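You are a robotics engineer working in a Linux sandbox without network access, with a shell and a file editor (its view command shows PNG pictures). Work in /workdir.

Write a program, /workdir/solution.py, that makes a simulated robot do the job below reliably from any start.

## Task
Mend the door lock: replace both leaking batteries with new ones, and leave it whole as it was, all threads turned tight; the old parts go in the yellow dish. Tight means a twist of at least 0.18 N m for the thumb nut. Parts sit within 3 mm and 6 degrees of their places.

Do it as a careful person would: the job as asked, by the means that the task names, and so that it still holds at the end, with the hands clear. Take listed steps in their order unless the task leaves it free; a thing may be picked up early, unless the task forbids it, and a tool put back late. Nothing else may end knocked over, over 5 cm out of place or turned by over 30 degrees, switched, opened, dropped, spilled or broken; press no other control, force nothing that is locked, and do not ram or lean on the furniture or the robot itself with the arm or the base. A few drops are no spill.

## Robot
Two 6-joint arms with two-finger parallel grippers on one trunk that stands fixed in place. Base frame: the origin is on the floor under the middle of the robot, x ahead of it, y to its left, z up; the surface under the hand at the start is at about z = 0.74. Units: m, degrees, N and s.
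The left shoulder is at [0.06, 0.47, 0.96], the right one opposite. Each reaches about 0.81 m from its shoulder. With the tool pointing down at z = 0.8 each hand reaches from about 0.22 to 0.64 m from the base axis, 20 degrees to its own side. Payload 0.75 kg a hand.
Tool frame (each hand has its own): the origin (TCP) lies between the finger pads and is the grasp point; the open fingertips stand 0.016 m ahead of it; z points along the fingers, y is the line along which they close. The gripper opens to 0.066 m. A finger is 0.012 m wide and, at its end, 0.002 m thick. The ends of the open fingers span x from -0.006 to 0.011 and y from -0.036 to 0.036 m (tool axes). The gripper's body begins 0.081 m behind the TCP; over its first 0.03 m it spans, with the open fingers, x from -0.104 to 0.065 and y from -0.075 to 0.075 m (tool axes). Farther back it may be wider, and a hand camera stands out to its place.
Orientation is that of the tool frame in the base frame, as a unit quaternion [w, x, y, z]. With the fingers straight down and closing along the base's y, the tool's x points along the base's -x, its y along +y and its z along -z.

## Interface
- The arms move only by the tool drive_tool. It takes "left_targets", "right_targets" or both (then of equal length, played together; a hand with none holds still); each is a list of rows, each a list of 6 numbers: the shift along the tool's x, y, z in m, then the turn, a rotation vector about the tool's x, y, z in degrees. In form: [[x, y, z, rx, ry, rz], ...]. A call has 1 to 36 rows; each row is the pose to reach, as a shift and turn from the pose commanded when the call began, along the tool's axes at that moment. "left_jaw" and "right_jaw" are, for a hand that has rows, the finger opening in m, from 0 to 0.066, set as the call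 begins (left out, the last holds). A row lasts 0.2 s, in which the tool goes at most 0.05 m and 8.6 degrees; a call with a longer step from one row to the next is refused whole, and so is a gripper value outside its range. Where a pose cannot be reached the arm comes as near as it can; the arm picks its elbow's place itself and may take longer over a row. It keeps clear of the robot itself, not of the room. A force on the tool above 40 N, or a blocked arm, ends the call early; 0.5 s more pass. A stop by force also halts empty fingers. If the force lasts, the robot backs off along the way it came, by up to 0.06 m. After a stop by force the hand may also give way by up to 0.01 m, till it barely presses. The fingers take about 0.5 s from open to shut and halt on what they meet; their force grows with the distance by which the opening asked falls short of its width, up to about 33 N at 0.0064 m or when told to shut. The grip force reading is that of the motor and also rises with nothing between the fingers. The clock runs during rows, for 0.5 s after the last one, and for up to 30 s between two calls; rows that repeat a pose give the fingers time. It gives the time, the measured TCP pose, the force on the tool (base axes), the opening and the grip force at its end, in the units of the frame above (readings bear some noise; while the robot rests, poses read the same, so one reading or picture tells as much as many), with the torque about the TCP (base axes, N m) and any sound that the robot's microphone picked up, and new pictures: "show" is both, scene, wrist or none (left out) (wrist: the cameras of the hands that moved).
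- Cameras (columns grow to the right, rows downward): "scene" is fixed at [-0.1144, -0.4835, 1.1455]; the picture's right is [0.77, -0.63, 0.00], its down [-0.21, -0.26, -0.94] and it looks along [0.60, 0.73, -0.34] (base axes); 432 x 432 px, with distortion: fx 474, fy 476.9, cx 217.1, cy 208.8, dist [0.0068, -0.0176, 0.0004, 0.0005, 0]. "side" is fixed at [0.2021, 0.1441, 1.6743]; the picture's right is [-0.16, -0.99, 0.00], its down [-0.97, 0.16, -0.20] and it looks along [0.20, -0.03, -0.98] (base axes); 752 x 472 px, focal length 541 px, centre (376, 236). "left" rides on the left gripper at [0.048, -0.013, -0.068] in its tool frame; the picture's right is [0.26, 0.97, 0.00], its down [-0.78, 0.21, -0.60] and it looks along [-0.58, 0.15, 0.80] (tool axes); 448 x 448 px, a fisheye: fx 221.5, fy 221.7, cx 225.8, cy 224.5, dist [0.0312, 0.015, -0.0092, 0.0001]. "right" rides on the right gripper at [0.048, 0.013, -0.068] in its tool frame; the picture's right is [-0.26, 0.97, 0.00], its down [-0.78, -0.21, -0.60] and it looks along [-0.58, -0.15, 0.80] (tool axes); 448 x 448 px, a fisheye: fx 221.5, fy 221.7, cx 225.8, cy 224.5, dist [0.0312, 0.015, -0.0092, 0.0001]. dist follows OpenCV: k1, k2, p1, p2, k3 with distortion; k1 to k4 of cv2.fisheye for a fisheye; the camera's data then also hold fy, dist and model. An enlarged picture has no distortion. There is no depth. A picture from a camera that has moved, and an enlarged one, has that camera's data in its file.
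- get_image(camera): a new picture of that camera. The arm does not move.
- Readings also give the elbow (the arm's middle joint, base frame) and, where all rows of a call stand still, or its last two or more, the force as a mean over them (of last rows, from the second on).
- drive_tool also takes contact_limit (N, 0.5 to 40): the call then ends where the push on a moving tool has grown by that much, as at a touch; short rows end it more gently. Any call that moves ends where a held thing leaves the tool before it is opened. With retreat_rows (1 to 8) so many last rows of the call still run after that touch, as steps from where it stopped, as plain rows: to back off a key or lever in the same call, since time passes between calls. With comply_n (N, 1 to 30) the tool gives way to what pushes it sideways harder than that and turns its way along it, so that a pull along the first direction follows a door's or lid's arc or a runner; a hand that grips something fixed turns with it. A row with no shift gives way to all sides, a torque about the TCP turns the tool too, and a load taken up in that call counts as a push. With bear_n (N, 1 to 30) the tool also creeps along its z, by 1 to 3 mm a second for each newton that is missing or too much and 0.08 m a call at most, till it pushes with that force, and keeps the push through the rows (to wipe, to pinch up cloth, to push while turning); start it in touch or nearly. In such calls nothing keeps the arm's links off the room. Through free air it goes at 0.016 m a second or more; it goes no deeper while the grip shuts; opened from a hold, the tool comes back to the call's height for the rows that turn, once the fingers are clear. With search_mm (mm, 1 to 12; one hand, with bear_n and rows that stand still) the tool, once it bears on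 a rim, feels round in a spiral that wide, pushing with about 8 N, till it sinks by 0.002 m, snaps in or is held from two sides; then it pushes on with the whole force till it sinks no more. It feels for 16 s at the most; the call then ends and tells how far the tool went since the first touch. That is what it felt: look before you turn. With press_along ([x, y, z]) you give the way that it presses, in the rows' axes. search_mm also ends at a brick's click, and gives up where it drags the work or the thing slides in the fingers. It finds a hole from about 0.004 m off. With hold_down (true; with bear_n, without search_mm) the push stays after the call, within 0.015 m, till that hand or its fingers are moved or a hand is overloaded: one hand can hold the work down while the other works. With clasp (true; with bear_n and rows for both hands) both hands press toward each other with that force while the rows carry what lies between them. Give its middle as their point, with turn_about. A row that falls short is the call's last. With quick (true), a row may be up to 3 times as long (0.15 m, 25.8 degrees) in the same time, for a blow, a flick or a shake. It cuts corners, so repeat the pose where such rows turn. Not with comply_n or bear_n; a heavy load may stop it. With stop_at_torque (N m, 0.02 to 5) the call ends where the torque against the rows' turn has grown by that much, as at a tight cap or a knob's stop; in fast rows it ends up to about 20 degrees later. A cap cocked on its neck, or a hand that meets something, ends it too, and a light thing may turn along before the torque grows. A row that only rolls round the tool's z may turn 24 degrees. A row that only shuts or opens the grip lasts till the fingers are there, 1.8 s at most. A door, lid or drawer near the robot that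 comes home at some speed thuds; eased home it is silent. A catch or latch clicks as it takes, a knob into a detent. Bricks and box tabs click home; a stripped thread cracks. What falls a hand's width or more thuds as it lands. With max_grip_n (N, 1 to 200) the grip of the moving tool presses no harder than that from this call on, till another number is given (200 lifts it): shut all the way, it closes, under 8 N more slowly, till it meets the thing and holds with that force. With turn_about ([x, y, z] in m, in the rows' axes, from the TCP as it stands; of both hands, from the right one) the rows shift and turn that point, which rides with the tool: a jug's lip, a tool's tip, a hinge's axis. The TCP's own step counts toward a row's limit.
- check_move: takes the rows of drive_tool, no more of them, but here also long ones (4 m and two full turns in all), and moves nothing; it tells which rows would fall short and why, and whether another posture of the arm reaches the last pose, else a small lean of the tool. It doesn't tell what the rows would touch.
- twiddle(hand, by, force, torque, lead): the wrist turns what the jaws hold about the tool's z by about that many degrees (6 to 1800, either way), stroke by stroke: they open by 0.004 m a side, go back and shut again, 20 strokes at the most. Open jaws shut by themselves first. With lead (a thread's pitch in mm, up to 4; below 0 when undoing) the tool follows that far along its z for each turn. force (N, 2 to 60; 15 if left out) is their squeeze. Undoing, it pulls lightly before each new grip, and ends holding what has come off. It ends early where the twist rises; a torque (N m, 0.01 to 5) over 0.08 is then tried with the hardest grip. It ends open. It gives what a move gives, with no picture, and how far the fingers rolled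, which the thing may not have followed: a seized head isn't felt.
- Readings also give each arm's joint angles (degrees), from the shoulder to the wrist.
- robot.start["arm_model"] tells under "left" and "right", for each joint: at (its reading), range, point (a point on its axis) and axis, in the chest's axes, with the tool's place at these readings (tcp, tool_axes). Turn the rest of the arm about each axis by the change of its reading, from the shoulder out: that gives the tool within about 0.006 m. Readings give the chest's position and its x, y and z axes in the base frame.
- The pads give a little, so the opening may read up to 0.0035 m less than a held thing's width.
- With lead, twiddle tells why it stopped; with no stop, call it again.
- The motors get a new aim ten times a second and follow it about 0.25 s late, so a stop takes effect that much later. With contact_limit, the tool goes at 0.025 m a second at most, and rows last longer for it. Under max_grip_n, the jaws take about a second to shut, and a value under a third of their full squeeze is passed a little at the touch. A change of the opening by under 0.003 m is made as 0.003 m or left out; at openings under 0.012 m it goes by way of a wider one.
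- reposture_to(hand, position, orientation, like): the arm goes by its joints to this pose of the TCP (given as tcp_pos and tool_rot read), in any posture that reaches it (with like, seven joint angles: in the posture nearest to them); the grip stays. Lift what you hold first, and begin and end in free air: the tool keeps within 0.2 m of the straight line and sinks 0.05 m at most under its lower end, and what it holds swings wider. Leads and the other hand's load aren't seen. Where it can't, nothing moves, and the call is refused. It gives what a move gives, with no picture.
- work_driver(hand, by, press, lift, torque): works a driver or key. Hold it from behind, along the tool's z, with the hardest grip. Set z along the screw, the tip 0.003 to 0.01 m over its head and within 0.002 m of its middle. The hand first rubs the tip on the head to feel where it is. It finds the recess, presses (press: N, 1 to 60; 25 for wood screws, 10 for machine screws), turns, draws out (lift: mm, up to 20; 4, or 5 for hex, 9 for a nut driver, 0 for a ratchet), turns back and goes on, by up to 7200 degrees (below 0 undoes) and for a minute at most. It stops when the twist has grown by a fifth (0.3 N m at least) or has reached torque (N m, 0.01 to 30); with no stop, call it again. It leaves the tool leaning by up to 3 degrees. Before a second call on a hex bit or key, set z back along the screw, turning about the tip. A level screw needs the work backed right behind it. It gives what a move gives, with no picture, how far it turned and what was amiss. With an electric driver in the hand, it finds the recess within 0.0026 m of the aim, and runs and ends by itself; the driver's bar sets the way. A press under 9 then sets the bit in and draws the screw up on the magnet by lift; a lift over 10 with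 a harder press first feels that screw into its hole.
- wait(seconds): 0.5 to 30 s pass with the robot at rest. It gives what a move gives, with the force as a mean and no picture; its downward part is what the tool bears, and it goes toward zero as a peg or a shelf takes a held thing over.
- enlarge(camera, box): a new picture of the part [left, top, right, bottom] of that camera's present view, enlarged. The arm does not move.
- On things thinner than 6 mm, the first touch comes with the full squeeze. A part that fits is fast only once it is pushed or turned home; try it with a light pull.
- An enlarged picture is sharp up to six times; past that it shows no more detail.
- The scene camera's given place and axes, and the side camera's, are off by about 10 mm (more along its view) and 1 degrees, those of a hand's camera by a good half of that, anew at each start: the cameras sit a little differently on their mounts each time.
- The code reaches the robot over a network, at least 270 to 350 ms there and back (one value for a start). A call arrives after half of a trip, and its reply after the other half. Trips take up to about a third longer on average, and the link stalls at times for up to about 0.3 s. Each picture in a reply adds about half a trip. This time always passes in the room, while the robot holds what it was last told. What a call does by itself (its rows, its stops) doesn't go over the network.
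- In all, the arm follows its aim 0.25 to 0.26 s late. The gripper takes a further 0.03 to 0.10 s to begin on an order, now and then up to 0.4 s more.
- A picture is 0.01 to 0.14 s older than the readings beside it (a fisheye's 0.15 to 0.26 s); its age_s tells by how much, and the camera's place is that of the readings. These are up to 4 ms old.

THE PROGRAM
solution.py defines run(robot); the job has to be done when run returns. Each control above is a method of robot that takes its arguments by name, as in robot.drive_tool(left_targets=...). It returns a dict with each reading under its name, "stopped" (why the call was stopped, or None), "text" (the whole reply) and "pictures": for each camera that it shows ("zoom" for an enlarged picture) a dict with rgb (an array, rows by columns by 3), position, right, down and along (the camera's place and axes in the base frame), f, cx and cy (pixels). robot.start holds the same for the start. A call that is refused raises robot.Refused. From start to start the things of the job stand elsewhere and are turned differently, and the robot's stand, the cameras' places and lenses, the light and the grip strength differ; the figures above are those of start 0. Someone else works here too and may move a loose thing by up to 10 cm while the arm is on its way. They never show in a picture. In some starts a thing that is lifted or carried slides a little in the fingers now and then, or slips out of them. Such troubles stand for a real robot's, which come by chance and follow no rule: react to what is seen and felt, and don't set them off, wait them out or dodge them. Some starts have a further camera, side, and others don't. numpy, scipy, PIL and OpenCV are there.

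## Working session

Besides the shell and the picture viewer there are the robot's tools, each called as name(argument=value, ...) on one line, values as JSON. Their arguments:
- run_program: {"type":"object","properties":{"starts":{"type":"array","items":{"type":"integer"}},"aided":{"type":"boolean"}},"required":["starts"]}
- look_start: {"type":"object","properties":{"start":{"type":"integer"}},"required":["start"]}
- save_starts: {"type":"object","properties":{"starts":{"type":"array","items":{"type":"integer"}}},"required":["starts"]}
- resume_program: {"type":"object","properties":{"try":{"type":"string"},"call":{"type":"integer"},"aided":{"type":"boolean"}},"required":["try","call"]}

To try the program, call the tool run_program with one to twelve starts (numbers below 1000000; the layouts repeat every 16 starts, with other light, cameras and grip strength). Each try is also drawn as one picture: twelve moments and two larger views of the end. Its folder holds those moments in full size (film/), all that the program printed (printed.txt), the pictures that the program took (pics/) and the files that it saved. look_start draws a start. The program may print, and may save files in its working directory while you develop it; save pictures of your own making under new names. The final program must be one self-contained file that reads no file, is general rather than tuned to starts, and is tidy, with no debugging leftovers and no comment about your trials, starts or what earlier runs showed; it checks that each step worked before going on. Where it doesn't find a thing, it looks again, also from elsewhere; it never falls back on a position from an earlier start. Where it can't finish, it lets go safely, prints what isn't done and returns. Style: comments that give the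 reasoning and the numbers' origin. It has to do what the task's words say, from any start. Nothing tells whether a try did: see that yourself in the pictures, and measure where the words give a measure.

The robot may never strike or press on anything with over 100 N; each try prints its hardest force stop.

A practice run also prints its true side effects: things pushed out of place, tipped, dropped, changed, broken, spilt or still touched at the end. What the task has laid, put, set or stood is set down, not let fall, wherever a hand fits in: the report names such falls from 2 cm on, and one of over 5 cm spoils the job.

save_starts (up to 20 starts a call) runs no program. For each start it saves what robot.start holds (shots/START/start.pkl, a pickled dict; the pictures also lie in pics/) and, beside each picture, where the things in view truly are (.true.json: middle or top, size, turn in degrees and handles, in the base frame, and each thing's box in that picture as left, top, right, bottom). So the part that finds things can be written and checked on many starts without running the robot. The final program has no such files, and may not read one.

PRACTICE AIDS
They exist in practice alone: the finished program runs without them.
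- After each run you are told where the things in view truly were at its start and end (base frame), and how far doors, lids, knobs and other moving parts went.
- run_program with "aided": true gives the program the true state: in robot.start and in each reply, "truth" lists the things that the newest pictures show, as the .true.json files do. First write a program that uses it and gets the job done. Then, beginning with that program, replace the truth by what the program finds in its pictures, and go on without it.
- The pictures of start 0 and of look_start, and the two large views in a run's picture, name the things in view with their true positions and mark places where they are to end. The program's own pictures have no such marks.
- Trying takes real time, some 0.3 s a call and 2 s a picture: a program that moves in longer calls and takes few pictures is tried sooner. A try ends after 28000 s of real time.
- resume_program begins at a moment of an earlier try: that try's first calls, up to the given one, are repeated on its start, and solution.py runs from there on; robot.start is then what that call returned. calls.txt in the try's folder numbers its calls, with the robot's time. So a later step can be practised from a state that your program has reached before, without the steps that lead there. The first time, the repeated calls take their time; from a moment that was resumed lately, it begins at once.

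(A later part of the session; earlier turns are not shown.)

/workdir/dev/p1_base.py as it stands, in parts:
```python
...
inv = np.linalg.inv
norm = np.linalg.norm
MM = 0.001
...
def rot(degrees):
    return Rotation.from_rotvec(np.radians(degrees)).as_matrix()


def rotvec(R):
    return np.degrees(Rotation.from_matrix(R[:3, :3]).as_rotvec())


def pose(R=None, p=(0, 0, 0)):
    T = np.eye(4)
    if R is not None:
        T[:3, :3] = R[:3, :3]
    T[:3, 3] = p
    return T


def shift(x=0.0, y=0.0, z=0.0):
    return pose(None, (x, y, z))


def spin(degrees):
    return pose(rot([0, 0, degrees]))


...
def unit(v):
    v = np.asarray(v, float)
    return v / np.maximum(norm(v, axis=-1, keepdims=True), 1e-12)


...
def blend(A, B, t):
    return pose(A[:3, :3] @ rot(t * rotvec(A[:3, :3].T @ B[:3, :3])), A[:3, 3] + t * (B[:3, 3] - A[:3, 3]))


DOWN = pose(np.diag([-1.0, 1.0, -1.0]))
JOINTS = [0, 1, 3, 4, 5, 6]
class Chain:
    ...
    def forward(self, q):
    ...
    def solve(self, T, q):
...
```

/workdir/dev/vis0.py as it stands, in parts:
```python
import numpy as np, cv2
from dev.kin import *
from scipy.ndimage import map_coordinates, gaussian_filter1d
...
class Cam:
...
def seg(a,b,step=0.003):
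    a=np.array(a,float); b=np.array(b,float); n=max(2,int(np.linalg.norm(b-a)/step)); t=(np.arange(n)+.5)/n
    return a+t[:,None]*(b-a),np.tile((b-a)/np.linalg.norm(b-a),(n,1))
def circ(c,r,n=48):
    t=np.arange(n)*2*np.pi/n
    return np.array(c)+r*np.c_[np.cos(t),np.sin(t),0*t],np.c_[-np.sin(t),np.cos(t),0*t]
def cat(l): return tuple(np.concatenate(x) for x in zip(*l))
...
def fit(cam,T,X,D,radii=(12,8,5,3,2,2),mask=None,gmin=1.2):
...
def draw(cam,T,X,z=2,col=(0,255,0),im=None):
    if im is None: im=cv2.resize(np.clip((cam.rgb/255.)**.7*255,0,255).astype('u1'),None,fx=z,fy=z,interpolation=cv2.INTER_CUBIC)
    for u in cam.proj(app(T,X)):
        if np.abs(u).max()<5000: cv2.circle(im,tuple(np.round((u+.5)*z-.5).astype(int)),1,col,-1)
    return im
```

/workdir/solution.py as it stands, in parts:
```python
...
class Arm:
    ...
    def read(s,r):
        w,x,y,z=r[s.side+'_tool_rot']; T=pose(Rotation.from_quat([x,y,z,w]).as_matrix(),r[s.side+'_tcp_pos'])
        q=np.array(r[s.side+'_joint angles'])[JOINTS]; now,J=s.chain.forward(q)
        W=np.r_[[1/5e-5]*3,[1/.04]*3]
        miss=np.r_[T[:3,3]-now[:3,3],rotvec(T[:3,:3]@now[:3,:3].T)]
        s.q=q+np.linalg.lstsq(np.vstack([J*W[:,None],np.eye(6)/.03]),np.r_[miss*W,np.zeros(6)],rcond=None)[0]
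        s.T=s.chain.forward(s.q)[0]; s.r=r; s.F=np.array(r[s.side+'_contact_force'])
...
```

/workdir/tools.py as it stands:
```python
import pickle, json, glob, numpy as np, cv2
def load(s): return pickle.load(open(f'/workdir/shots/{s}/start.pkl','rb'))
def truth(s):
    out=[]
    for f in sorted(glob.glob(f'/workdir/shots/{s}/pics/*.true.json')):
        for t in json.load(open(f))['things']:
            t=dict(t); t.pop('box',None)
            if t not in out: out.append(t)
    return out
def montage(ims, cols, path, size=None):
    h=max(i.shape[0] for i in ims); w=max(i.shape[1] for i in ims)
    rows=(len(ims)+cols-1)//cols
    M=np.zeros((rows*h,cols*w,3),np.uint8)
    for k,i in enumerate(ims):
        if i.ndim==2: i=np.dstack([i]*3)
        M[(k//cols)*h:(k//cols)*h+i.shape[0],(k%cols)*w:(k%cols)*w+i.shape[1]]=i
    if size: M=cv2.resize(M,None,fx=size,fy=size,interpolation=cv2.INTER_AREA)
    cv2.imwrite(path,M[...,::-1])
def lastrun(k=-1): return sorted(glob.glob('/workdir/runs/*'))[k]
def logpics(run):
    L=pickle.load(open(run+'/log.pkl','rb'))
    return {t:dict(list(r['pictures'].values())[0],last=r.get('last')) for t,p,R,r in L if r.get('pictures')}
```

```bash
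cd /workdir; cat > dev/p2_arm.py <<'E'


class Arm:
    HALF_PLAY = np.array([0.18, 1.1, 0.45, 0.14, 0.2, 0.18])

    def __init__(self, robot, side):
        self.robot, self.side = robot, side
        self.chain = Chain(robot.start, side)
        self.error = np.eye(4)
        self.mount = pose(MOUNT_AXES[side], MOUNT_PLACE[side])
        self.take(robot.start)
        self.aim = self.q.copy()
        self.band = np.c_[np.zeros(6), self.HALF_PLAY]
        self.doubt = np.array([np.diag([h ** 2, (0.2 * h) ** 2]) for h in self.HALF_PLAY])

    def take(self, reply):
        w, x, y, z = reply[self.side + "_tool_rot"]
        T = pose(Rotation.from_quat([x, y, z, w]).as_matrix(), reply[self.side + "_tcp_pos"])
        q = np.array(reply[self.side + "_joint angles"])[JOINTS]
        now, J = self.chain.forward(q)
        miss = np.r_[T[:3, 3] - now[:3, 3], rotvec(T[:3, :3] @ now[:3, :3].T)]
        weight = 1 / np.array([5e-5] * 3 + [0.04] * 3)
        self.q = q + np.linalg.lstsq(np.vstack([J * weight[:, None], np.eye(6) / 0.03]),
                                     np.r_[miss * weight, np.zeros(6)], rcond=None)[0]
        self.read = self.chain.forward(self.q)[0]
        self.width = reply[self.side + "_gripper_width"]
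        self.force = np.array(reply[self.side + "_contact_force"])
        self.reply = reply

    @property
    def tool(self):
        return self.error @ self.read

    def joints_for(self, T, near=None):
        return self.chain.solve(inv(self.error) @ T, self.q if near is None else near)

    def resync(self):
        self.aim = self.q + self.band[:, 0]
        self.doubt[:, 0, 0] += self.HALF_PLAY ** 2

    def send(self, aims, jaw=None, **options):
        back = inv(self.chain.forward(self.aim)[0])
        steps = [back @ self.chain.forward(a)[0] for a in aims]
        options[self.side + "_targets"] = [np.r_[D[:3, 3], rotvec(D)].tolist() for D in steps]
        if jaw is not None:
            options[self.side + "_jaw"] = float(jaw)
        self.take(self.robot.drive_tool(**options))
        self.aim = aims[-1]
        if self.reply["stopped"]:
            self.resync()
        return not self.reply["stopped"]

    def follow(self, path, jaw=None, free=True, **options):
        centre, half = self.band.T
        start, way, aims = self.q, np.zeros(6), []
        for before, after in zip([start] + path[:-1], path):
            way = np.where(np.abs(after - before) > 0.02, np.sign(after - before), way)
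            if not aims:
                aims.append(before + centre + way * half)
            aims.append(after + centre + way * half)
        edge = aims[-1]
        aims += [edge] + [path[-1] + centre] * free
        for i in range(0, len(aims), 36):
            if not self.send(aims[i:i + 36], jaw, **options):
                return False
        if free:
            for j in np.flatnonzero(way):
                P, h = self.doubt[j], np.array([1.0, way[j]])
                P += np.diag([0.03, 0.01]) ** 2 * (1 + norm((self.q - start)[:3]) ** 2) * self.HALF_PLAY[j] ** 2 + np.diag([0.04 ** 2, 0])
                gain = P @ h / (h @ P @ h + 0.1 ** 2)
                self.band[j] += gain * (path[-1][j] - self.q[j])
                P -= np.outer(gain, h @ P)
            self.band[:, 1] = np.clip(self.band[:, 1], 0.4 * self.HALF_PLAY, 1.7 * self.HALF_PLAY)
        return True

    def line(self, T, step=0.03):
        A = self.tool
        n = int(max(1, np.ceil(norm(T[:3, 3] - A[:3, 3]) / step), np.ceil(norm(rotvec(inv(A) @ T)) / 6)))
        path = [self.q]
        for i in range(n):
            path.append(self.joints_for(blend(A, T, (i + 1) / n), path[-1]))
        return path[1:]

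    def move(self, T, step=0.03, **options):
        return self.follow(self.line(T, step), **options)

    def settle(self, T, within=0.5 * MM, tries=5):
        for _ in range(tries):
            miss = T[:3, 3] - self.tool[:3, 3]
            turn = norm(rotvec(inv(self.tool) @ T))
            if norm(miss[:2]) < within and abs(miss[2]) < 2 * within and turn < 0.8:
                return True
            if norm(miss[:2]) < 2.5 * MM and abs(miss[2]) < 2 * within and turn < 0.8:
                J = self.chain.forward(self.q)[1]
                wrist = np.zeros(6)
                wrist[3:5] = np.linalg.solve(J[:2, 3:5], miss[:2])
                self.follow([self.q + wrist])
            else:
                self.move(T)
        return False

    def jaws(self, opening, **options):
        self.send([self.aim] * 4, opening, **options)
E
cat > dev/p0_const.py <<'E'
MOUNT_PLACE = {"left": (0.0475, -0.0128, -0.0678), "right": (0.0475, 0.0128, -0.0678)}
MOUNT_AXES = {side: Rotation.from_matrix([[0.256 * s, -0.7757, -0.5769], [0.9667, 0.2054 * s, 0.1527 * s],
                                          [0.0, -0.5967, 0.8024]]).as_matrix()
              for side, s in (("left", 1), ("right", -1))}
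E
cat > dev/p3_cam.py <<'E'


class View:
    def __init__(self, picture):
        self.rgb = picture["rgb"]
        self.image = self.rgb.astype(np.float32)
        self.focal = np.array([picture["f"], picture.get("fy", picture["f"])])
        self.centre = np.array([picture["cx"], picture["cy"]])
        self.fisheye = picture["dist"] if picture.get("model") == "fisheye" else None

    def project(self, P):
        if self.fisheye is None:
            return P[..., :2] / np.maximum(P[..., 2:], 1e-4) * self.focal + self.centre
        r = np.maximum(np.hypot(P[..., 0], P[..., 1]), 1e-9)
        t = np.arctan2(r, P[..., 2])
        bent = t * np.polyval([*self.fisheye[::-1], 1], t * t)
        return P[..., :2] * (bent / r)[..., None] * self.focal + self.centre

    def ray(self, pixels):
        m = (np.asarray(pixels, float) - self.centre) / self.focal
        if self.fisheye is None:
            return unit(np.concatenate([m, np.ones_like(m[..., :1])], -1))
        t = bent = np.maximum(norm(m, axis=-1), 1e-9)
        for _ in range(8):
            t = bent / np.polyval([*self.fisheye[::-1], 1], t * t)
        return np.concatenate([m * (np.sin(t) / bent)[..., None], np.cos(t)[..., None]], -1)
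E
cat > dev/hooks.py <<'E'


# ---- development hooks ----
import pickle, os, sys, time
np.set_printoptions(precision=2, suppress=True, linewidth=200)
OUT = open('log.txt', 'w')
def log(*a): print(*a, file=OUT, flush=True)
class Spy:
    def __init__(s, robot, n=0):
        s.robot = robot; s.start = robot.start; s.Refused = robot.Refused; s.n = n; s.truth = robot.start.get('truth')
    def __getattr__(s, name):
        def call(**kw):
            s.n += 1
            r = getattr(s.robot, name)(**kw)
            if r.get('truth'): s.truth = r['truth']
            extra = [l for l in r['text'].split('\n') if l and not l.startswith(('left', 'right', 'chest', 'time_s')) and name != 'enlarge']
            if extra or r.get('stopped'): log('   #%d %s:' % (s.n, name), r.get('stopped'), extra)
            return r
        return call
def checkpoint(name, spy, *objs):
    st = [{k: v for k, v in o.__dict__.items() if k != 'robot'} for o in objs]
    for d in st:
        if 'chain' in d: d['chain'] = d['chain'].__dict__
    pickle.dump((spy.n, spy.start, st), open('ck_%s.pkl' % name, 'wb')); log('CHECKPOINT', name, 'call', spy.n)
def restore(path, spy, *objs):
    spy.n, spy.start, st = pickle.load(open(path, 'rb'))
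    for o, d in zip(objs, st):
        o.__dict__.update(d); o.robot = spy
        if 'chain' in d:
            o.chain = Chain.__new__(Chain); o.chain.__dict__.update(d['chain'])
def snap(arm, tag, box=None):
    r = arm.robot.get_image(camera=arm.side) if box is None else arm.robot.enlarge(camera=arm.side, box=box)
    p = r['pictures'][arm.side if box is None else 'zoom']
    pickle.dump(dict(p, read=arm.read, q=arm.q, mount=arm.mount, error=arm.error, width=arm.width, truth=r.get('truth')), open('pic_%s.pkl' % tag, 'wb'))
    return p
def state(arm, tag, T=None):
    log('%10s' % tag, '#%d t %.0f' % (arm.robot.n, arm.reply['time_s']), 'p', arm.tool[:3, 3] * 1000, '' if T is None else 'err %s rot %s' % ((arm.tool[:3, 3] - T[:3, 3]) * 1000, rotvec(arm.tool @ inv(T))), 'w %.1f' % (arm.width * 1000), 'F', arm.force, 'q6 %.0f' % arm.q[5])
E
cat > dev/x_fit.py <<'E'
import re
_v=open('/workdir/dev/vis0.py').read().replace('from dev.kin import *','rv=rot')
exec(_v)
_c=[(-.066,-.029,.034),(.066,-.029,.034),(.066,.029,.034),(-.066,.029,.034)]
def closed(nuts): return cat([seg(_c[i],_c[(i+1)%4]) for i in range(4)]+[circ([x,0,.048],.0126) for x in nuts])
def fix(L,W,tag,model,box=[110,20,340,250],radii=(20,12,8,5,3,2,2)):
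    cam=Cam(snap(L,tag,box)); T=inv(L.tool@L.mount)@W
    T,r,ok,_=fit(cam,T,*model,radii=radii)
    old=L.tool; L.error=W@inv(T)@inv(L.mount)@inv(L.read)
    log('fix',tag,'res %.2f'%np.median(np.abs(r[ok])),ok.sum(),'moved',(L.tool[:3,3]-old[:3,3])*1000,rotvec(L.tool@inv(old)))
    cv2.imwrite('fit_%s.png'%tag,draw(cam,T,model[0],1)[...,::-1])
E
cat > dev/e1.py <<'E'
def run(robot):
    robot=Spy(robot); L=Arm(robot,'left'); R=Arm(robot,'right')
    R.move(shift(.3,-.3,1.03)@DOWN)
    W=shift(0.379,0.1213,0.762)@spin(-71)
    L.mount=shift(-.00776,.0012,.007)@L.mount
    p=np.array([.379,.121,.85]); L.error=shift(.0034,.004,-.0125)@shift(*p)@pose(rot([2.8,-1,-2.9]))@shift(*-p)
    G=W@shift(.05,0,.052)@DOWN
    H1=shift(z=.04)@G
    L.move(H1); state(L,'hover',H1)
    fix(L,W,'h1',closed((-.05,.05)))
    for k in range(3): L.settle(H1,tries=1); state(L,'settle',H1)
    fix(L,W,'h2',closed((-.05,.05)))
    L.jaws(.04)
    L.move(G,step=.01); state(L,'down',G)
    for k in range(3): L.settle(G,tries=1); state(L,'settle',G)
    snap(L,'g0',[150,110,300,260])
    checkpoint('nut1',robot,L,R)
    r=robot.twiddle(hand='left',by=-360,lead=-1.0); L.take(r); L.resync(); state(L,'twiddle',G); log(r['text'])
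    snap(L,'g1',[150,110,300,260])
    r=robot.twiddle(hand='left',by=-1800,lead=-1.0); L.take(r); L.resync(); state(L,'twiddle',G)
    snap(L,'g2',[150,110,300,260])
    checkpoint('nut1b',robot,L,R)
E
cat > mk.sh <<'E'
#!/bin/bash
cd /workdir; cat dev/p1_base.py dev/p0_const.py dev/p2_arm.py dev/p3_cam.py dev/hooks.py dev/x_fit.py "$@" > solution.py; python3 -m py_compile solution.py
E
cat > show.py <<'E'
import sys,os
from tools import *
run=lastrun() if len(sys.argv)<2 or not sys.argv[1].startswith('runs') else sys.argv.pop(1)
pats=sys.argv[1:]
fs=[]
for p in pats: fs+=sorted(glob.glob(run+'/'+p),key=os.path.getmtime)
ims=[]
for f in fs:
    im=(pickle.load(open(f,'rb'))['rgb'] if f.endswith('pkl') else cv2.imread(f)[...,::-1]).copy()
    cv2.putText(im,os.path.basename(f)[:-4],(4,14),0,.5,(255,255,255),1); ims.append(im)
montage(ims,min(4,len(ims)) if len(ims)!=6 else 3,'m.png')
E
chmod +x mk.sh; ./mk.sh dev/e1.py
```

```text
(no output)
```

run_program(starts=[0], aided=true)

```text
start 0: the program crashed; ended at 8 s after 3 calls; force stops 0; side effects: none; picture: runs/007_start0/film.png
truly, at the start (base frame, m): door lock middle [0.392, 0.184, 0.778], turned -71.0 degrees; battery cover middle [0.379, 0.121, 0.779], turned -71.0 degrees; fresh battery middle [0.541, -0.064, 0.748], turned -31.0 degrees; fresh battery middle [0.456, -0.158, 0.755], turned 121.0 degrees; thumb nut middle [0.363, 0.169, 0.803], turned -71.0 degrees; thumb nut middle [0.395, 0.074, 0.803], turned -71.0 degrees; yellow dish top [0.279, -0.101, 0.75], turned -90.0 degrees; yellow dish middle [0.279, -0.101, 0.758], turned -90.0 degrees; repair tray middle [0.34, 0.093, 0.747], turned -90.0 degrees; cell rest middle [0.414, -0.097, 0.753], turned -90.0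 degrees; leaflet middle [0.7, 0.099, 0.873], turned -90.0 degrees; recycling tub middle [0.468, -0.31, 0.75], turned -90.0 degrees
truly, at the end (base frame, m): door lock middle [0.392, 0.184, 0.778], turned -71.0 degrees; battery cover middle [0.379, 0.121, 0.779], turned -71.0 degrees; fresh battery middle [0.541, -0.064, 0.748], turned -31.0 degrees; fresh battery middle [0.456, -0.158, 0.755], turned 121.0 degrees; thumb nut middle [0.363, 0.169, 0.803], turned -71.0 degrees; thumb nut middle [0.395, 0.074, 0.803], turned -71.0 degrees; yellow dish top [0.279, -0.101, 0.75], turned -90.0 degrees; repair tray middle [0.34, 0.093, 0.747], turned -90.0 degrees; cell rest middle [0.414, -0.097, 0.753], turned -90.0 degrees; yellow dish middle [0.279, -0.101, 0.758], turned -90.0 degrees; leaflet middle [0.7, 0.099, 0.873], turned -90.0 degrees; recycling tub middle [0.468, -0.31, 0.75], turned -90.0 degrees
Traceback (most recent call last):
  File "solution.py", line 280, in run
    fix(L,W,'h1',closed((-.05,.05)))
    ~~~^^^^^^^^^^^^^^^^^^^^^^^^^^^^^
  File "solution.py", line 266, in fix
    cam=Cam(snap(L,tag,box)); T=inv(L.tool@L.mount)@W
  File "<string>", line 11, in __init__
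NameError: name 'Rot' is not defined. Did you mean: 'rot'?
```

```bash
cd /workdir; cat $(ls -d runs/* | tail -1)/log.txt; python3 show.py 'fit_*' 'pic_g*'
```

```text
     hover #2 t 7 p [394.62  75.69 848.96] err [-0.66  1.67 -5.04] rot [ 0.94  0.05 -0.03] w 66.1 F [-10.4  13.3  -3. ] q6 -20Traceback (most recent call last):
  File "/workdir/show.py", line 11, in <module>
    montage(ims,min(4,len(ims)) if len(ims)!=6 else 3,'m.png')
    ~~~~~~~^^^^^^^^^^^^^^^^^^^^^^^^^^^^^^^^^^^^^^^^^^^^^^^^^^^
  File "/workdir/tools.py", line 11, in montage
    h=max(i.shape[0] for i in ims); w=max(i.shape[1] for i in ims)
ValueError: max() iterable argument is empty
```

View /workdir/m.png

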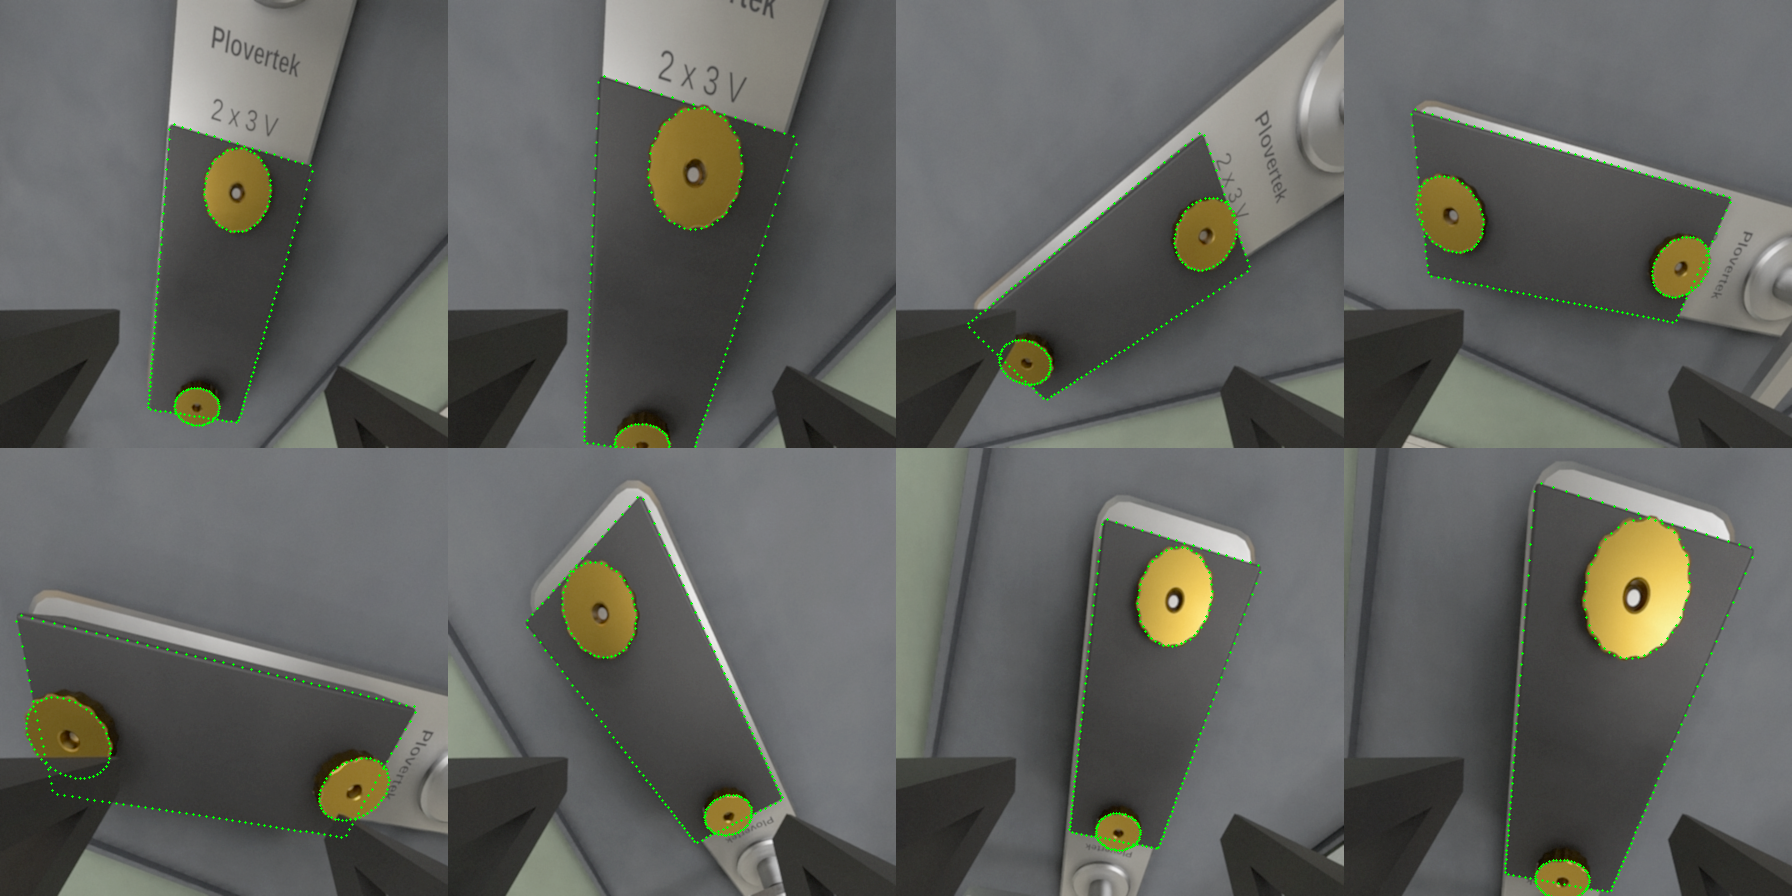

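```bash
cd /workdir; sed -i "s/'rv=rot'/'rv=rot; Rot=Rotation'/" dev/x_fit.py; ./mk.sh dev/e1.py
```

```text
(no output)
```

run_program(starts=[0], aided=true)

```text
start 0: the program ran to its end; ended at 146 s after 17 calls; force stops 0; side effects: lock nut is still touched; picture: runs/008_start0/film.png
truly, at the start (base frame, m): door lock middle [0.392, 0.184, 0.778], turned -71.0 degrees; battery cover middle [0.379, 0.121, 0.779], turned -71.0 degrees; fresh battery middle [0.541, -0.064, 0.748], turned -31.0 degrees; fresh battery middle [0.456, -0.158, 0.755], turned 121.0 degrees; thumb nut middle [0.363, 0.169, 0.803], turned -71.0 degrees; thumb nut middle [0.395, 0.074, 0.803], turned -71.0 degrees; yellow dish top [0.279, -0.101, 0.75], turned -90.0 degrees; yellow dish middle [0.279, -0.101, 0.758], turned -90.0 degrees; repair tray middle [0.34, 0.093, 0.747], turned -90.0 degrees; cell rest middle [0.414, -0.097, 0.753], turned -90.0 degrees; leaflet middle [0.7, 0.099, 0.873], turned -90.0 degrees; recycling tub middle [0.468, -0.31, 0.75], turned -90.0 degrees
truly, at the end (base frame, m): door lock middle [0.392, 0.184, 0.778], turned -71.0 degrees; battery cover middle [0.379, 0.121, 0.779], turned -71.0 degrees; fresh battery middle [0.541, -0.064, 0.748], turned -31.0 degrees; fresh battery middle [0.456, -0.158, 0.755], turned 121.0 degrees; thumb nut middle [0.362, 0.168, 0.803], turned -71.0 degrees; thumb nut middle [0.395, 0.074, 0.804], turned -61.0 degrees; yellow dish top [0.279, -0.101, 0.75], turned -90.0 degrees; repair tray middle [0.34, 0.093, 0.747], turned -90.0 degrees; cell rest middle [0.414, -0.097, 0.753], turned -90.0 degrees; yellow dish middle [0.279, -0.101, 0.758], turned -90.0 degrees; leaflet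 middle [0.7, 0.099, 0.873], turned -90.0 degrees; recycling tub middle [0.468, -0.31, 0.75], turned -90.0 degrees
```

```bash
cd /workdir; cat $(ls -d runs/* | tail -1)/log.txt | grep -v '^right\|^chest'; python3 show.py 'fit_*' 'pic_g*'
```

```text
     hover #2 t 7 p [394.09  74.7  847.59] err [-1.19  0.68 -6.41] rot [0.85 0.19 0.16] w 66.1 F [-1.   1.3 -0.7] q6 -20
fix h1 res 0.31 136 moved [ 0.8  -0.89 13.75] [ 0.89 -1.24  0.28]
    settle #4 t 9 p [397.38  74.54 854.69] err [2.1  0.52 0.69] rot [-0.03 -0.22 -0.09] w 66.1 F [-1.2  0.7 -0.3] q6 -22
    settle #5 t 11 p [395.62  75.4  854.86] err [0.34 1.38 0.86] rot [0.17 0.32 0.06] w 66.1 F [ 6.1 -6.3  0.3] q6 -22
    settle #6 t 12 p [395.85  73.87 854.87] err [ 0.57 -0.15  0.87] rot [-0.25  0.21 -0.03] w 66.1 F [ 10.5 -11.7   1.9] q6 -22
fix h2 res 0.16 132 moved [-0.1   0.15  0.38] [-0.27  1.38 -0.31]
      down #9 t 17 p [395.21  76.11 815.27] err [-0.07  2.09  1.27] rot [0.11 0.01 0.13] w 39.9 F [-1.7  1.2 -1.4] q6 -20
    settle #10 t 19 p [395.07  74.91 812.79] err [-0.21  0.88 -1.21] rot [ 0.17  0.17 -0.  ] w 39.9 F [-5.6  7.1 -1.2] q6 -20
    settle #11 t 21 p [395.88  73.44 813.37] err [ 0.6  -0.58 -0.63] rot [-0.2  -0.    0.05] w 39.9 F [-0.8  0.4 -1.8] q6 -20
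    settle #12 t 22 p [395.87  73.55 813.37] err [ 0.59 -0.47 -0.63] rot [-0.18  0.02  0.06] w 39.9 F [ 0.6 -1.9 -0.5] q6 -20
CHECKPOINT nut1 call 13
   #14 twiddle: None ['fingers rolled: -148.0', 'strokes: 6']
   twiddle #14 t 88 p [396.5   76.08 813.61] err [ 1.22  2.06 -0.39] rot [  -1.43   -1.39 -162.71] w 59.7 F [ 1.9 -1.9  0.4] q6 175
time_s: 88.5
left_tcp_pos: [0.3942, 0.0712, 0.8141]
left_tool_rot: [0.042, 0.903, -0.429, 0.005]
left_contact_force: [1.9, -1.9, 0.4]
left_mean force: [0.87, -1.25, 0.41]
left_moment: [0.19, 0.07, -0.02]
left_gripper_width: 0.0597
left_grip_force: 0.0
left_joint angles: [48.4, 41.3, 0.0, 75.0, 4.8, 61.3, 175.4]
left_elbow: [0.221, 0.2882, 1.146]
fingers rolled: -148.0
strokes: 6
   #16 twiddle: the arm has no room for the strokes ['fingers rolled: -245.0', 'strokes: 5', 'stopped: the arm has no room for the strokes']
   twiddle #16 t 146 p [395.35  78.84 813.54] err [ 0.07  4.81 -0.46] rot [  1.45   0.65 175.87] w 24.7 F [ 0.  -1.6  2.2] q6 154
CHECKPOINT nut1b call 17
```

View /workdir/m.png

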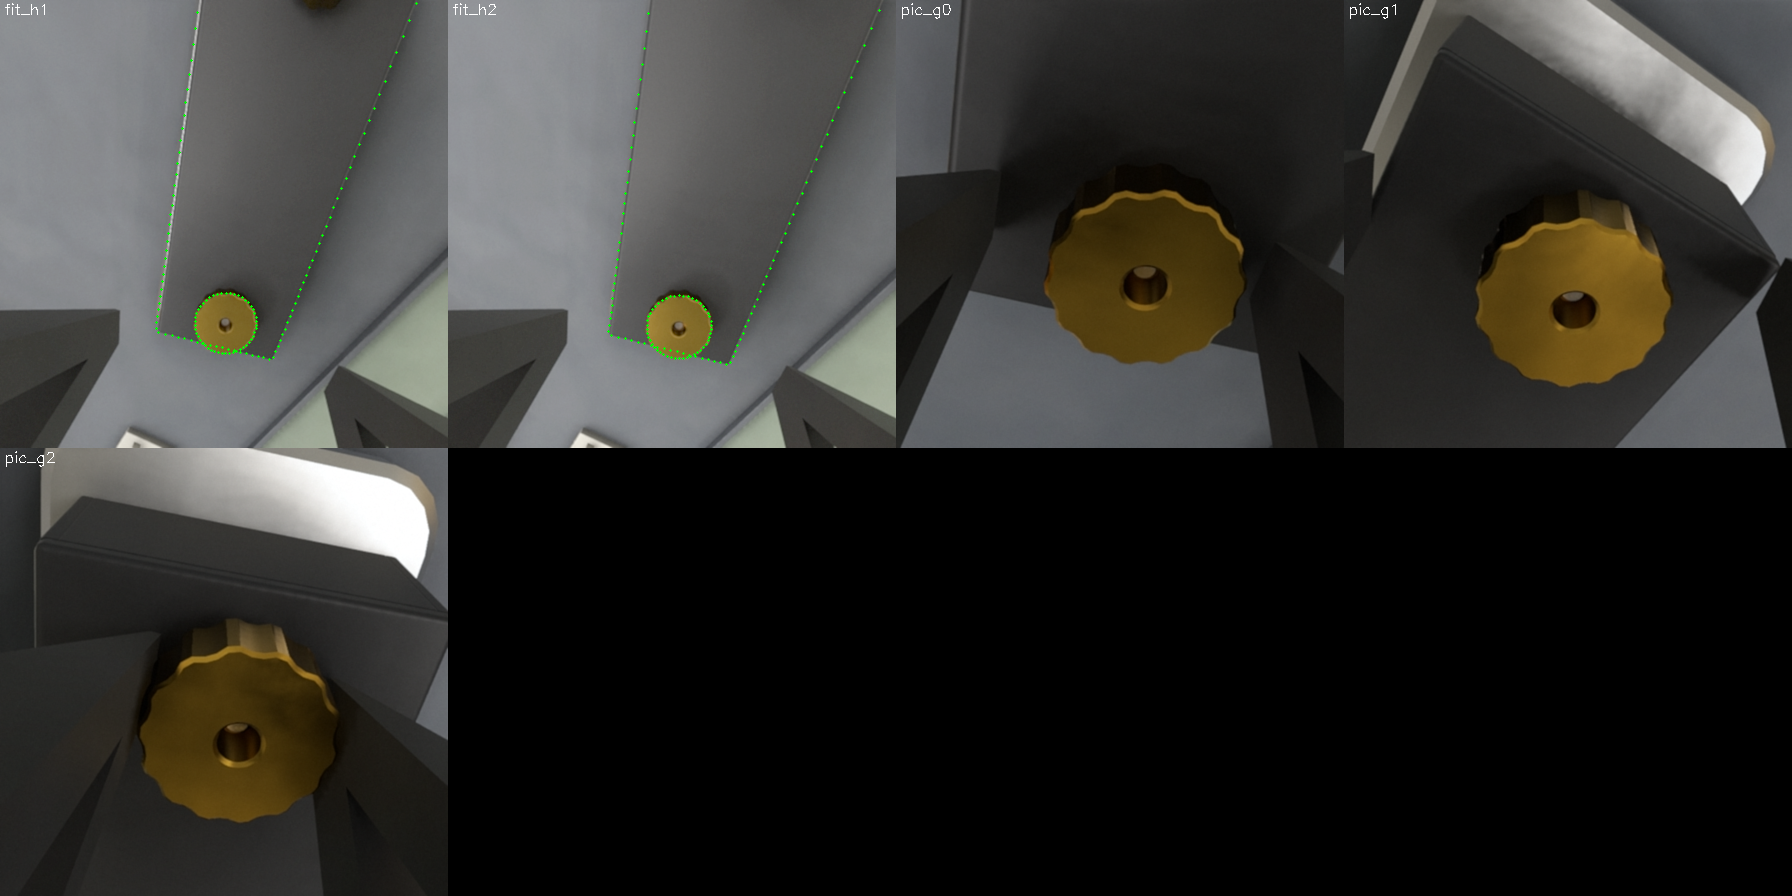

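```bash
cd /workdir; cat > dev/x_roll.py <<'E'
def roll(L,to,jaw=None,rate=22,**kw):
    by=to-L.aim[5]; n=max(1,int(np.ceil(abs(by)/rate)))
    sign=np.sign(L.chain.forward(L.q)[1][3:,5]@L.read[:3,2])
    rows=[[0,0,0,0,0,sign*by*(i+1)/n] for i in range(n)]
    if jaw is not None: kw[L.side+'_jaw']=jaw
    L.take(L.robot.drive_tool(**{L.side+'_targets':rows},**kw)); L.aim=L.aim.copy(); L.aim[5]=to
    if L.reply['stopped']: L.aim[5]=L.q[5]
def tr(robot,*names): return [(t['centre'],t['yaw'],t['tilt']) for t in robot.truth if t['name'] in names and 'centre' in t]
E
cat > dev/e2.py <<'E'
def run(robot):
    robot=Spy(robot); L=Arm.__new__(Arm); R=Arm.__new__(Arm); restore('/workdir/runs/008_start0/ck_nut1.pkl',robot,L,R)
    W=shift(0.379,0.1213,0.762)@spin(-71)
    G=W@shift(.05,0,.052)@DOWN
    for k in range(10):
        roll(L,-160,jaw=.036); state(L,'back')
        L.jaws(0); state(L,'shut')
        roll(L,-140,rate=5); log('M',L.reply['left_moment'])
        roll(L,160); state(L,'turned'); log('M',L.reply['left_moment'],L.reply['left_grip_force'])
        L.jaws(.036)
        snap(L,'s%d'%k,[150,110,300,260]); log(tr(robot,'thumb nut','door lock'))
        checkpoint('s%d'%k,robot,L,R)
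E
./mk.sh dev/x_roll.py dev/e2.py
```

```text
(no output)
```

resume_program(try="008_start0", call=13, aided=true)

```text
start 0: the program ran to its end; ended at 157 s after 60 calls; force stops 0; side effects: none; picture: runs/009_start0/film.png
truly, at the start (base frame, m): door lock middle [0.392, 0.184, 0.778], turned -71.0 degrees; battery cover middle [0.379, 0.121, 0.779], turned -71.0 degrees; fresh battery middle [0.541, -0.064, 0.748], turned -31.0 degrees; fresh battery middle [0.456, -0.158, 0.755], turned 121.0 degrees; thumb nut middle [0.363, 0.169, 0.803], turned -71.0 degrees; thumb nut middle [0.395, 0.074, 0.803], turned -71.0 degrees; yellow dish top [0.279, -0.101, 0.75], turned -90.0 degrees; yellow dish middle [0.279, -0.101, 0.758], turned -90.0 degrees; repair tray middle [0.34, 0.093, 0.747], turned -90.0 degrees; cell rest middle [0.414, -0.097, 0.753], turned -90.0 degrees; leaflet middle [0.7, 0.099, 0.873], turned -90.0 degrees; recycling tub middle [0.468, -0.31, 0.75], turned -90.0 degrees
truly, at the end (base frame, m): door lock middle [0.392, 0.182, 0.778], turned -71.0 degrees; battery cover middle [0.379, 0.119, 0.779], turned -71.0 degrees; fresh battery middle [0.541, -0.064, 0.748], turned -31.0 degrees; fresh battery middle [0.456, -0.158, 0.755], turned 121.0 degrees; thumb nut middle [0.363, 0.166, 0.803], turned -71.0 degrees; thumb nut middle [0.395, 0.072, 0.808], turned -130.0 degrees; yellow dish top [0.279, -0.102, 0.75], turned -90.0 degrees; repair tray middle [0.341, 0.093, 0.747], turned -90.0 degrees; cell rest middle [0.414, -0.098, 0.753], turned -90.0 degrees; yellow dish middle [0.279, -0.102, 0.758], turned -90.0 degrees; leaflet middle [0.7, 0.099, 0.873], turned -90.0 degrees; recycling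 tub middle [0.468, -0.31, 0.75], turned -90.0 degrees
```

```bash
cd /workdir; cat $(ls -d runs/* | tail -1)/log.txt | grep -v '^right\|^chest'; python3 show.py 'pic_s[0369]*'
```

```text
      back #14 t 25 p [395.71  74.51 813.8 ]  w 36.1 F [-8.3 10.4 -0.9] q6 -159
      shut #15 t 27 p [397.19  75.98 814.31]  w 24.3 F [-6.6  8.5  0.2] q6 -159
M [-0.14, -0.31, -0.15]
    turned #17 t 32 p [396.32  74.95 814.45]  w 24.3 F [-7.6  8.7 -0.5] q6 160
M [-0.23, -0.35, 0.02] 33.1
[([0.392, 0.184, 0.778], -71.0, 0), ([0.363, 0.168, 0.803], -71.0, 0), ([0.395, 0.074, 0.804], -117.0, 0)]
CHECKPOINT s0 call 19
      back #20 t 39 p [396.52  74.45 814.9 ]  w 36.1 F [0.3 1.1 0. ] q6 -159
      shut #21 t 41 p [397.72  75.16 815.08]  w 24.7 F [-6.8  9.   0.2] q6 -160
M [0.02, 0.27, -0.06]
    turned #23 t 46 p [396.45  74.02 815.19]  w 24.7 F [ 4.1 -4.5  0.9] q6 159
M [0.39, 0.11, -0.1] 32.6
[([0.392, 0.183, 0.778], -71.0, 0), ([0.363, 0.168, 0.803], -71.0, 0), ([0.395, 0.073, 0.805], -157.0, 0)]
CHECKPOINT s1 call 25
      back #26 t 52 p [396.77  73.52 815.35]  w 35.7 F [ 1.8 -2.8 -0.7] q6 -159
      shut #27 t 54 p [397.94  75.1  815.37]  w 24.3 F [ 6.4 -7.   0.6] q6 -160
M [-0.06, 0.07, -0.04]
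    turned #29 t 60 p [396.56  73.94 815.78]  w 24.3 F [-2.1  3.   1.4] q6 159
M [0.32, -0.03, -0.09] 32.9
[([0.392, 0.183, 0.778], -71.0, 0), ([0.363, 0.168, 0.803], -71.0, 0), ([0.395, 0.073, 0.805], 158.0, 0)]
CHECKPOINT s2 call 31
      back #32 t 66 p [395.74  73.45 816.33]  w 36.1 F [-6.   6.7 -0.7] q6 -159
      shut #33 t 68 p [397.09  74.8  816.15]  w 24.3 F [-1.2  2.   0.3] q6 -160
M [0.01, 0.18, -0.03]
    turned #35 t 73 p [395.94  73.84 816.59]  w 24.3 F [-1.   0.3 -0.1] q6 160
M [0.15, 0.04, 0.01] 32.4
[([0.392, 0.183, 0.778], -71.0, 0), ([0.363, 0.167, 0.803], -71.0, 0), ([0.395, 0.073, 0.806], 117.0, 0)]
CHECKPOINT s3 call 37
      back #38 t 80 p [395.91  73.42 816.47]  w 36.5 F [-2.9  3.6  1.8] q6 -159
      shut #39 t 82 p [397.49  74.43 816.73]  w 24.3 F [-1.7  3.2  2.1] q6 -160
M [0.18, 0.12, -0.06]
    turned #41 t 87 p [396.3   73.5  816.95]  w 24.3 F [ 5.9 -6.8  2.6] q6 160
M [0.28, 0.13, -0.04] 33.1
[([0.392, 0.183, 0.778], -71.0, 0), ([0.363, 0.167, 0.803], -71.0, 0), ([0.395, 0.073, 0.807], 70.0, 0)]
CHECKPOINT s4 call 43
      back #44 t 93 p [395.56  73.97 816.28]  w 36.5 F [-2.7  1.4  0. ] q6 -159
      shut #45 t 95 p [396.6   74.81 816.25]  w 24.3 F [ 0.7 -0.8  0.9] q6 -160
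M [-0.09, -0.03, -0.02]
    turned #47 t 101 p [395.86  74.3  816.7 ]  w 24.3 F [ 1.  -0.3  2.2] q6 159
M [0.31, 0.03, -0.03] 33.0
[([0.392, 0.182, 0.778], -71.0, 0), ([0.363, 0.167, 0.803], -71.0, 0), ([0.395, 0.072, 0.808], 30.0, 0)]
CHECKPOINT s5 call 49
      back #50 t 107 p [396.63  72.49 816.92]  w 36.5 F [ 2.4 -1.1  1.8] q6 -159
      shut #51 t 109 p [397.75  73.72 817.19]  w 24.3 F [-5.1  8.3  0.2] q6 -159
M [-0.18, -0.16, -0.06]
    turned #53 t 114 p [396.46  72.34 817.29]  w 24.3 F [ 0.3 -0.1  2.5] q6 160
M [0.12, 0.15, 0.0] 33.0
[([0.392, 0.182, 0.778], -71.0, 0), ([0.363, 0.167, 0.803], -71.0, 0), ([0.395, 0.073, 0.808], -12.0, 0)]
CHECKPOINT s6 call 55
      back #56 t 120 p [396.67  72.55 817.42]  w 36.5 F [ 6.4 -7.1  1.3] q6 -159
      shut #57 t 122 p [397.5   73.19 817.27]  w 24.3 F [-0.9  1.4  1.4] q6 -160
M [0.11, 0.17, -0.02]
    turned #59 t 128 p [395.99  72.85 817.42]  w 24.3 F [-7.3  8.3 -0.7] q6 160
M [-0.03, 0.02, 0.01] 33.3
[([0.392, 0.182, 0.778], -71.0, 0), ([0.363, 0.167, 0.803], -71.0, 0), ([0.395, 0.072, 0.808], -53.0, 0)]
CHECKPOINT s7 call 61
      back #62 t 134 p [396.58  72.76 817.34]  w 36.1 F [-4.9  5.7 -0.3] q6 -159
      shut #63 t 136 p [397.38  73.03 817.26]  w 24.3 F [ 8.  -8.4  4. ] q6 -160
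M [-0.13, -0.12, -0.01]
    turned #65 t 141 p [395.48  72.98 817.63]  w 24.3 F [-2.3  2.4  2.3] q6 159
M [0.18, 0.23, 0.02] 33.3
[([0.392, 0.182, 0.778], -71.0, 0), ([0.363, 0.167, 0.803], -71.0, 0), ([0.395, 0.072, 0.808], -92.0, 0)]
CHECKPOINT s8 call 67
      back #68 t 147 p [396.44  73.34 817.33]  w 36.5 F [-4.2  5.7 -0.7] q6 -159
      shut #69 t 149 p [396.45  73.8  817.45]  w 25.1 F [ 0.7 -2.4  2.7] q6 -160
M [-0.25, -0.17, 0.0]
    turned #71 t 155 p [396.02  73.58 817.25]  w 25.1 F [-0.8  1.9 -0.5] q6 159
M [0.11, 0.06, -0.03] 33.1
[([0.392, 0.182, 0.778], -71.0, 0), ([0.363, 0.166, 0.803], -71.0, 0), ([0.395, 0.072, 0.808], -130.0, 0)]
CHECKPOINT s9 call 73
```

```bash
cd /workdir; cat > dev/e3.py <<'E'
def flat(x,y,z,yaw): return shift(x,y,z)@spin(yaw)@DOWN
def run(robot):
    robot=Spy(robot); L=Arm.__new__(Arm); R=Arm.__new__(Arm); restore('/workdir/runs/009_start0/ck_s9.pkl',robot,L,R)
    W=shift(0.379,0.1195,0.762)@spin(-71)
    roll(L,-20); L.jaws(0)
    L.move(shift(z=.04)@L.tool,step=.005); state(L,'lifted'); snap(L,'n1',[150,110,300,260])
    def park(x,y,z,yaw,jaw):
        P=flat(x,y,z,yaw); L.move(flat(x,y,L.tool[2,3],yaw)); L.move(shift(z=.02)@P); L.move(P,step=.005); state(L,'down',P); L.jaws(jaw); L.move(flat(x,y,.88,yaw))
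    park(.29,.02,.746+.016+.002,-71,.04)
    H1=W@shift(-.05,0,.10)@spin(0)@DOWN
    L.move(H1); L.settle(H1); fix(L,W,'h1',closed((-.05,))); L.settle(H1)
    G=W@shift(-.05,0,.052)@DOWN
    L.move(G,step=.01); L.settle(G); state(L,'grip',G); fix(L,W,'h2',closed((-.05,)),box=[110,60,340,290],radii=(8,5,3,2)); L.settle(G); state(L,'grip',G)
    for k in range(7):
        roll(L,-160,jaw=.036); L.jaws(0); state(L,'shut'); roll(L,160); state(L,'turned')
        if k<6: L.jaws(.036)
    L.move(shift(z=.04)@L.tool,step=.005); state(L,'lifted'); snap(L,'n2',[150,110,300,260]); log(tr(robot,'thumb nut','door lock'))
    roll(L,-20)
    park(.28,.07,.746+.016+.002,-71,.066)
    H1=W@shift(0,0,.10)@DOWN
    L.move(H1); L.settle(H1); fix(L,W,'h3',closed(())); L.settle(H1); fix(L,W,'h4',closed(()))
    checkpoint('cover',robot,L,R)
    G=W@shift(0,0,.034)@DOWN
    L.move(shift(z=.022)@G,step=.01); L.settle(shift(z=.022)@G); L.move(G,step=.005); state(L,'cover',G); snap(L,'c0')
    L.jaws(0); state(L,'shut',G)
    L.move(shift(z=.06)@L.tool,step=.005); state(L,'lifted'); snap(L,'c1'); log(tr(robot,'battery cover','door lock'))
    park(.27,.2,.746+.034+.001,-71,.066)
    L.move(H1); snap(L,'o1',[110,20,340,250]); log(robot.truth)
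    checkpoint('open',robot,L,R)
E
./mk.sh dev/x_roll.py dev/e3.py
```

```text
(no output)
```

resume_program(try="009_start0", call=73, aided=true)

```text
start 0: the program ran to its end; ended at 353 s after 92 calls; force stops 0; side effects: none; picture: runs/010_start0/film.png
truly, at the start (base frame, m): door lock middle [0.392, 0.184, 0.778], turned -71.0 degrees; battery cover middle [0.379, 0.121, 0.779], turned -71.0 degrees; fresh battery middle [0.541, -0.064, 0.748], turned -31.0 degrees; fresh battery middle [0.456, -0.158, 0.755], turned 121.0 degrees; thumb nut middle [0.363, 0.169, 0.803], turned -71.0 degrees; thumb nut middle [0.395, 0.074, 0.803], turned -71.0 degrees; yellow dish top [0.279, -0.101, 0.75], turned -90.0 degrees; yellow dish middle [0.279, -0.101, 0.758], turned -90.0 degrees; repair tray middle [0.34, 0.093, 0.747], turned -90.0 degrees; cell rest middle [0.414, -0.097, 0.753], turned -90.0 degrees; leaflet middle [0.7, 0.099, 0.873], turned -90.0 degrees; recycling tub middle [0.468, -0.31, 0.75], turned -90.0 degrees
truly, at the end (base frame, m): door lock middle [0.392, 0.181, 0.778], turned -71.0 degrees; battery strap middle [0.379, 0.119, 0.787], turned -71.0 degrees; battery cover middle [0.265, 0.193, 0.763], turned -72.0 degrees; fresh battery middle [0.541, -0.064, 0.748], turned -31.0 degrees; fresh battery middle [0.456, -0.159, 0.755], turned 121.0 degrees; thumb nut middle [0.283, 0.062, 0.753], turned -179.0 degrees; thumb nut middle [0.293, 0.011, 0.753], turned -131.0 degrees; leaking battery middle [0.373, 0.137, 0.773], turned -71.0 degrees; leaking battery middle [0.385, 0.101, 0.773], turned -71.0 degrees; yellow dish top [0.279, -0.102, 0.75], turned -90.0 degrees; repair tray middle [0.341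, 0.092, 0.747], turned -90.0 degrees; cell rest middle [0.414, -0.098, 0.753], turned -90.0 degrees; yellow dish middle [0.279, -0.102, 0.758], turned -90.0 degrees; leaflet middle [0.7, 0.099, 0.873], turned -90.0 degrees; recycling tub middle [0.468, -0.31, 0.75], turned -90.0 degrees
```

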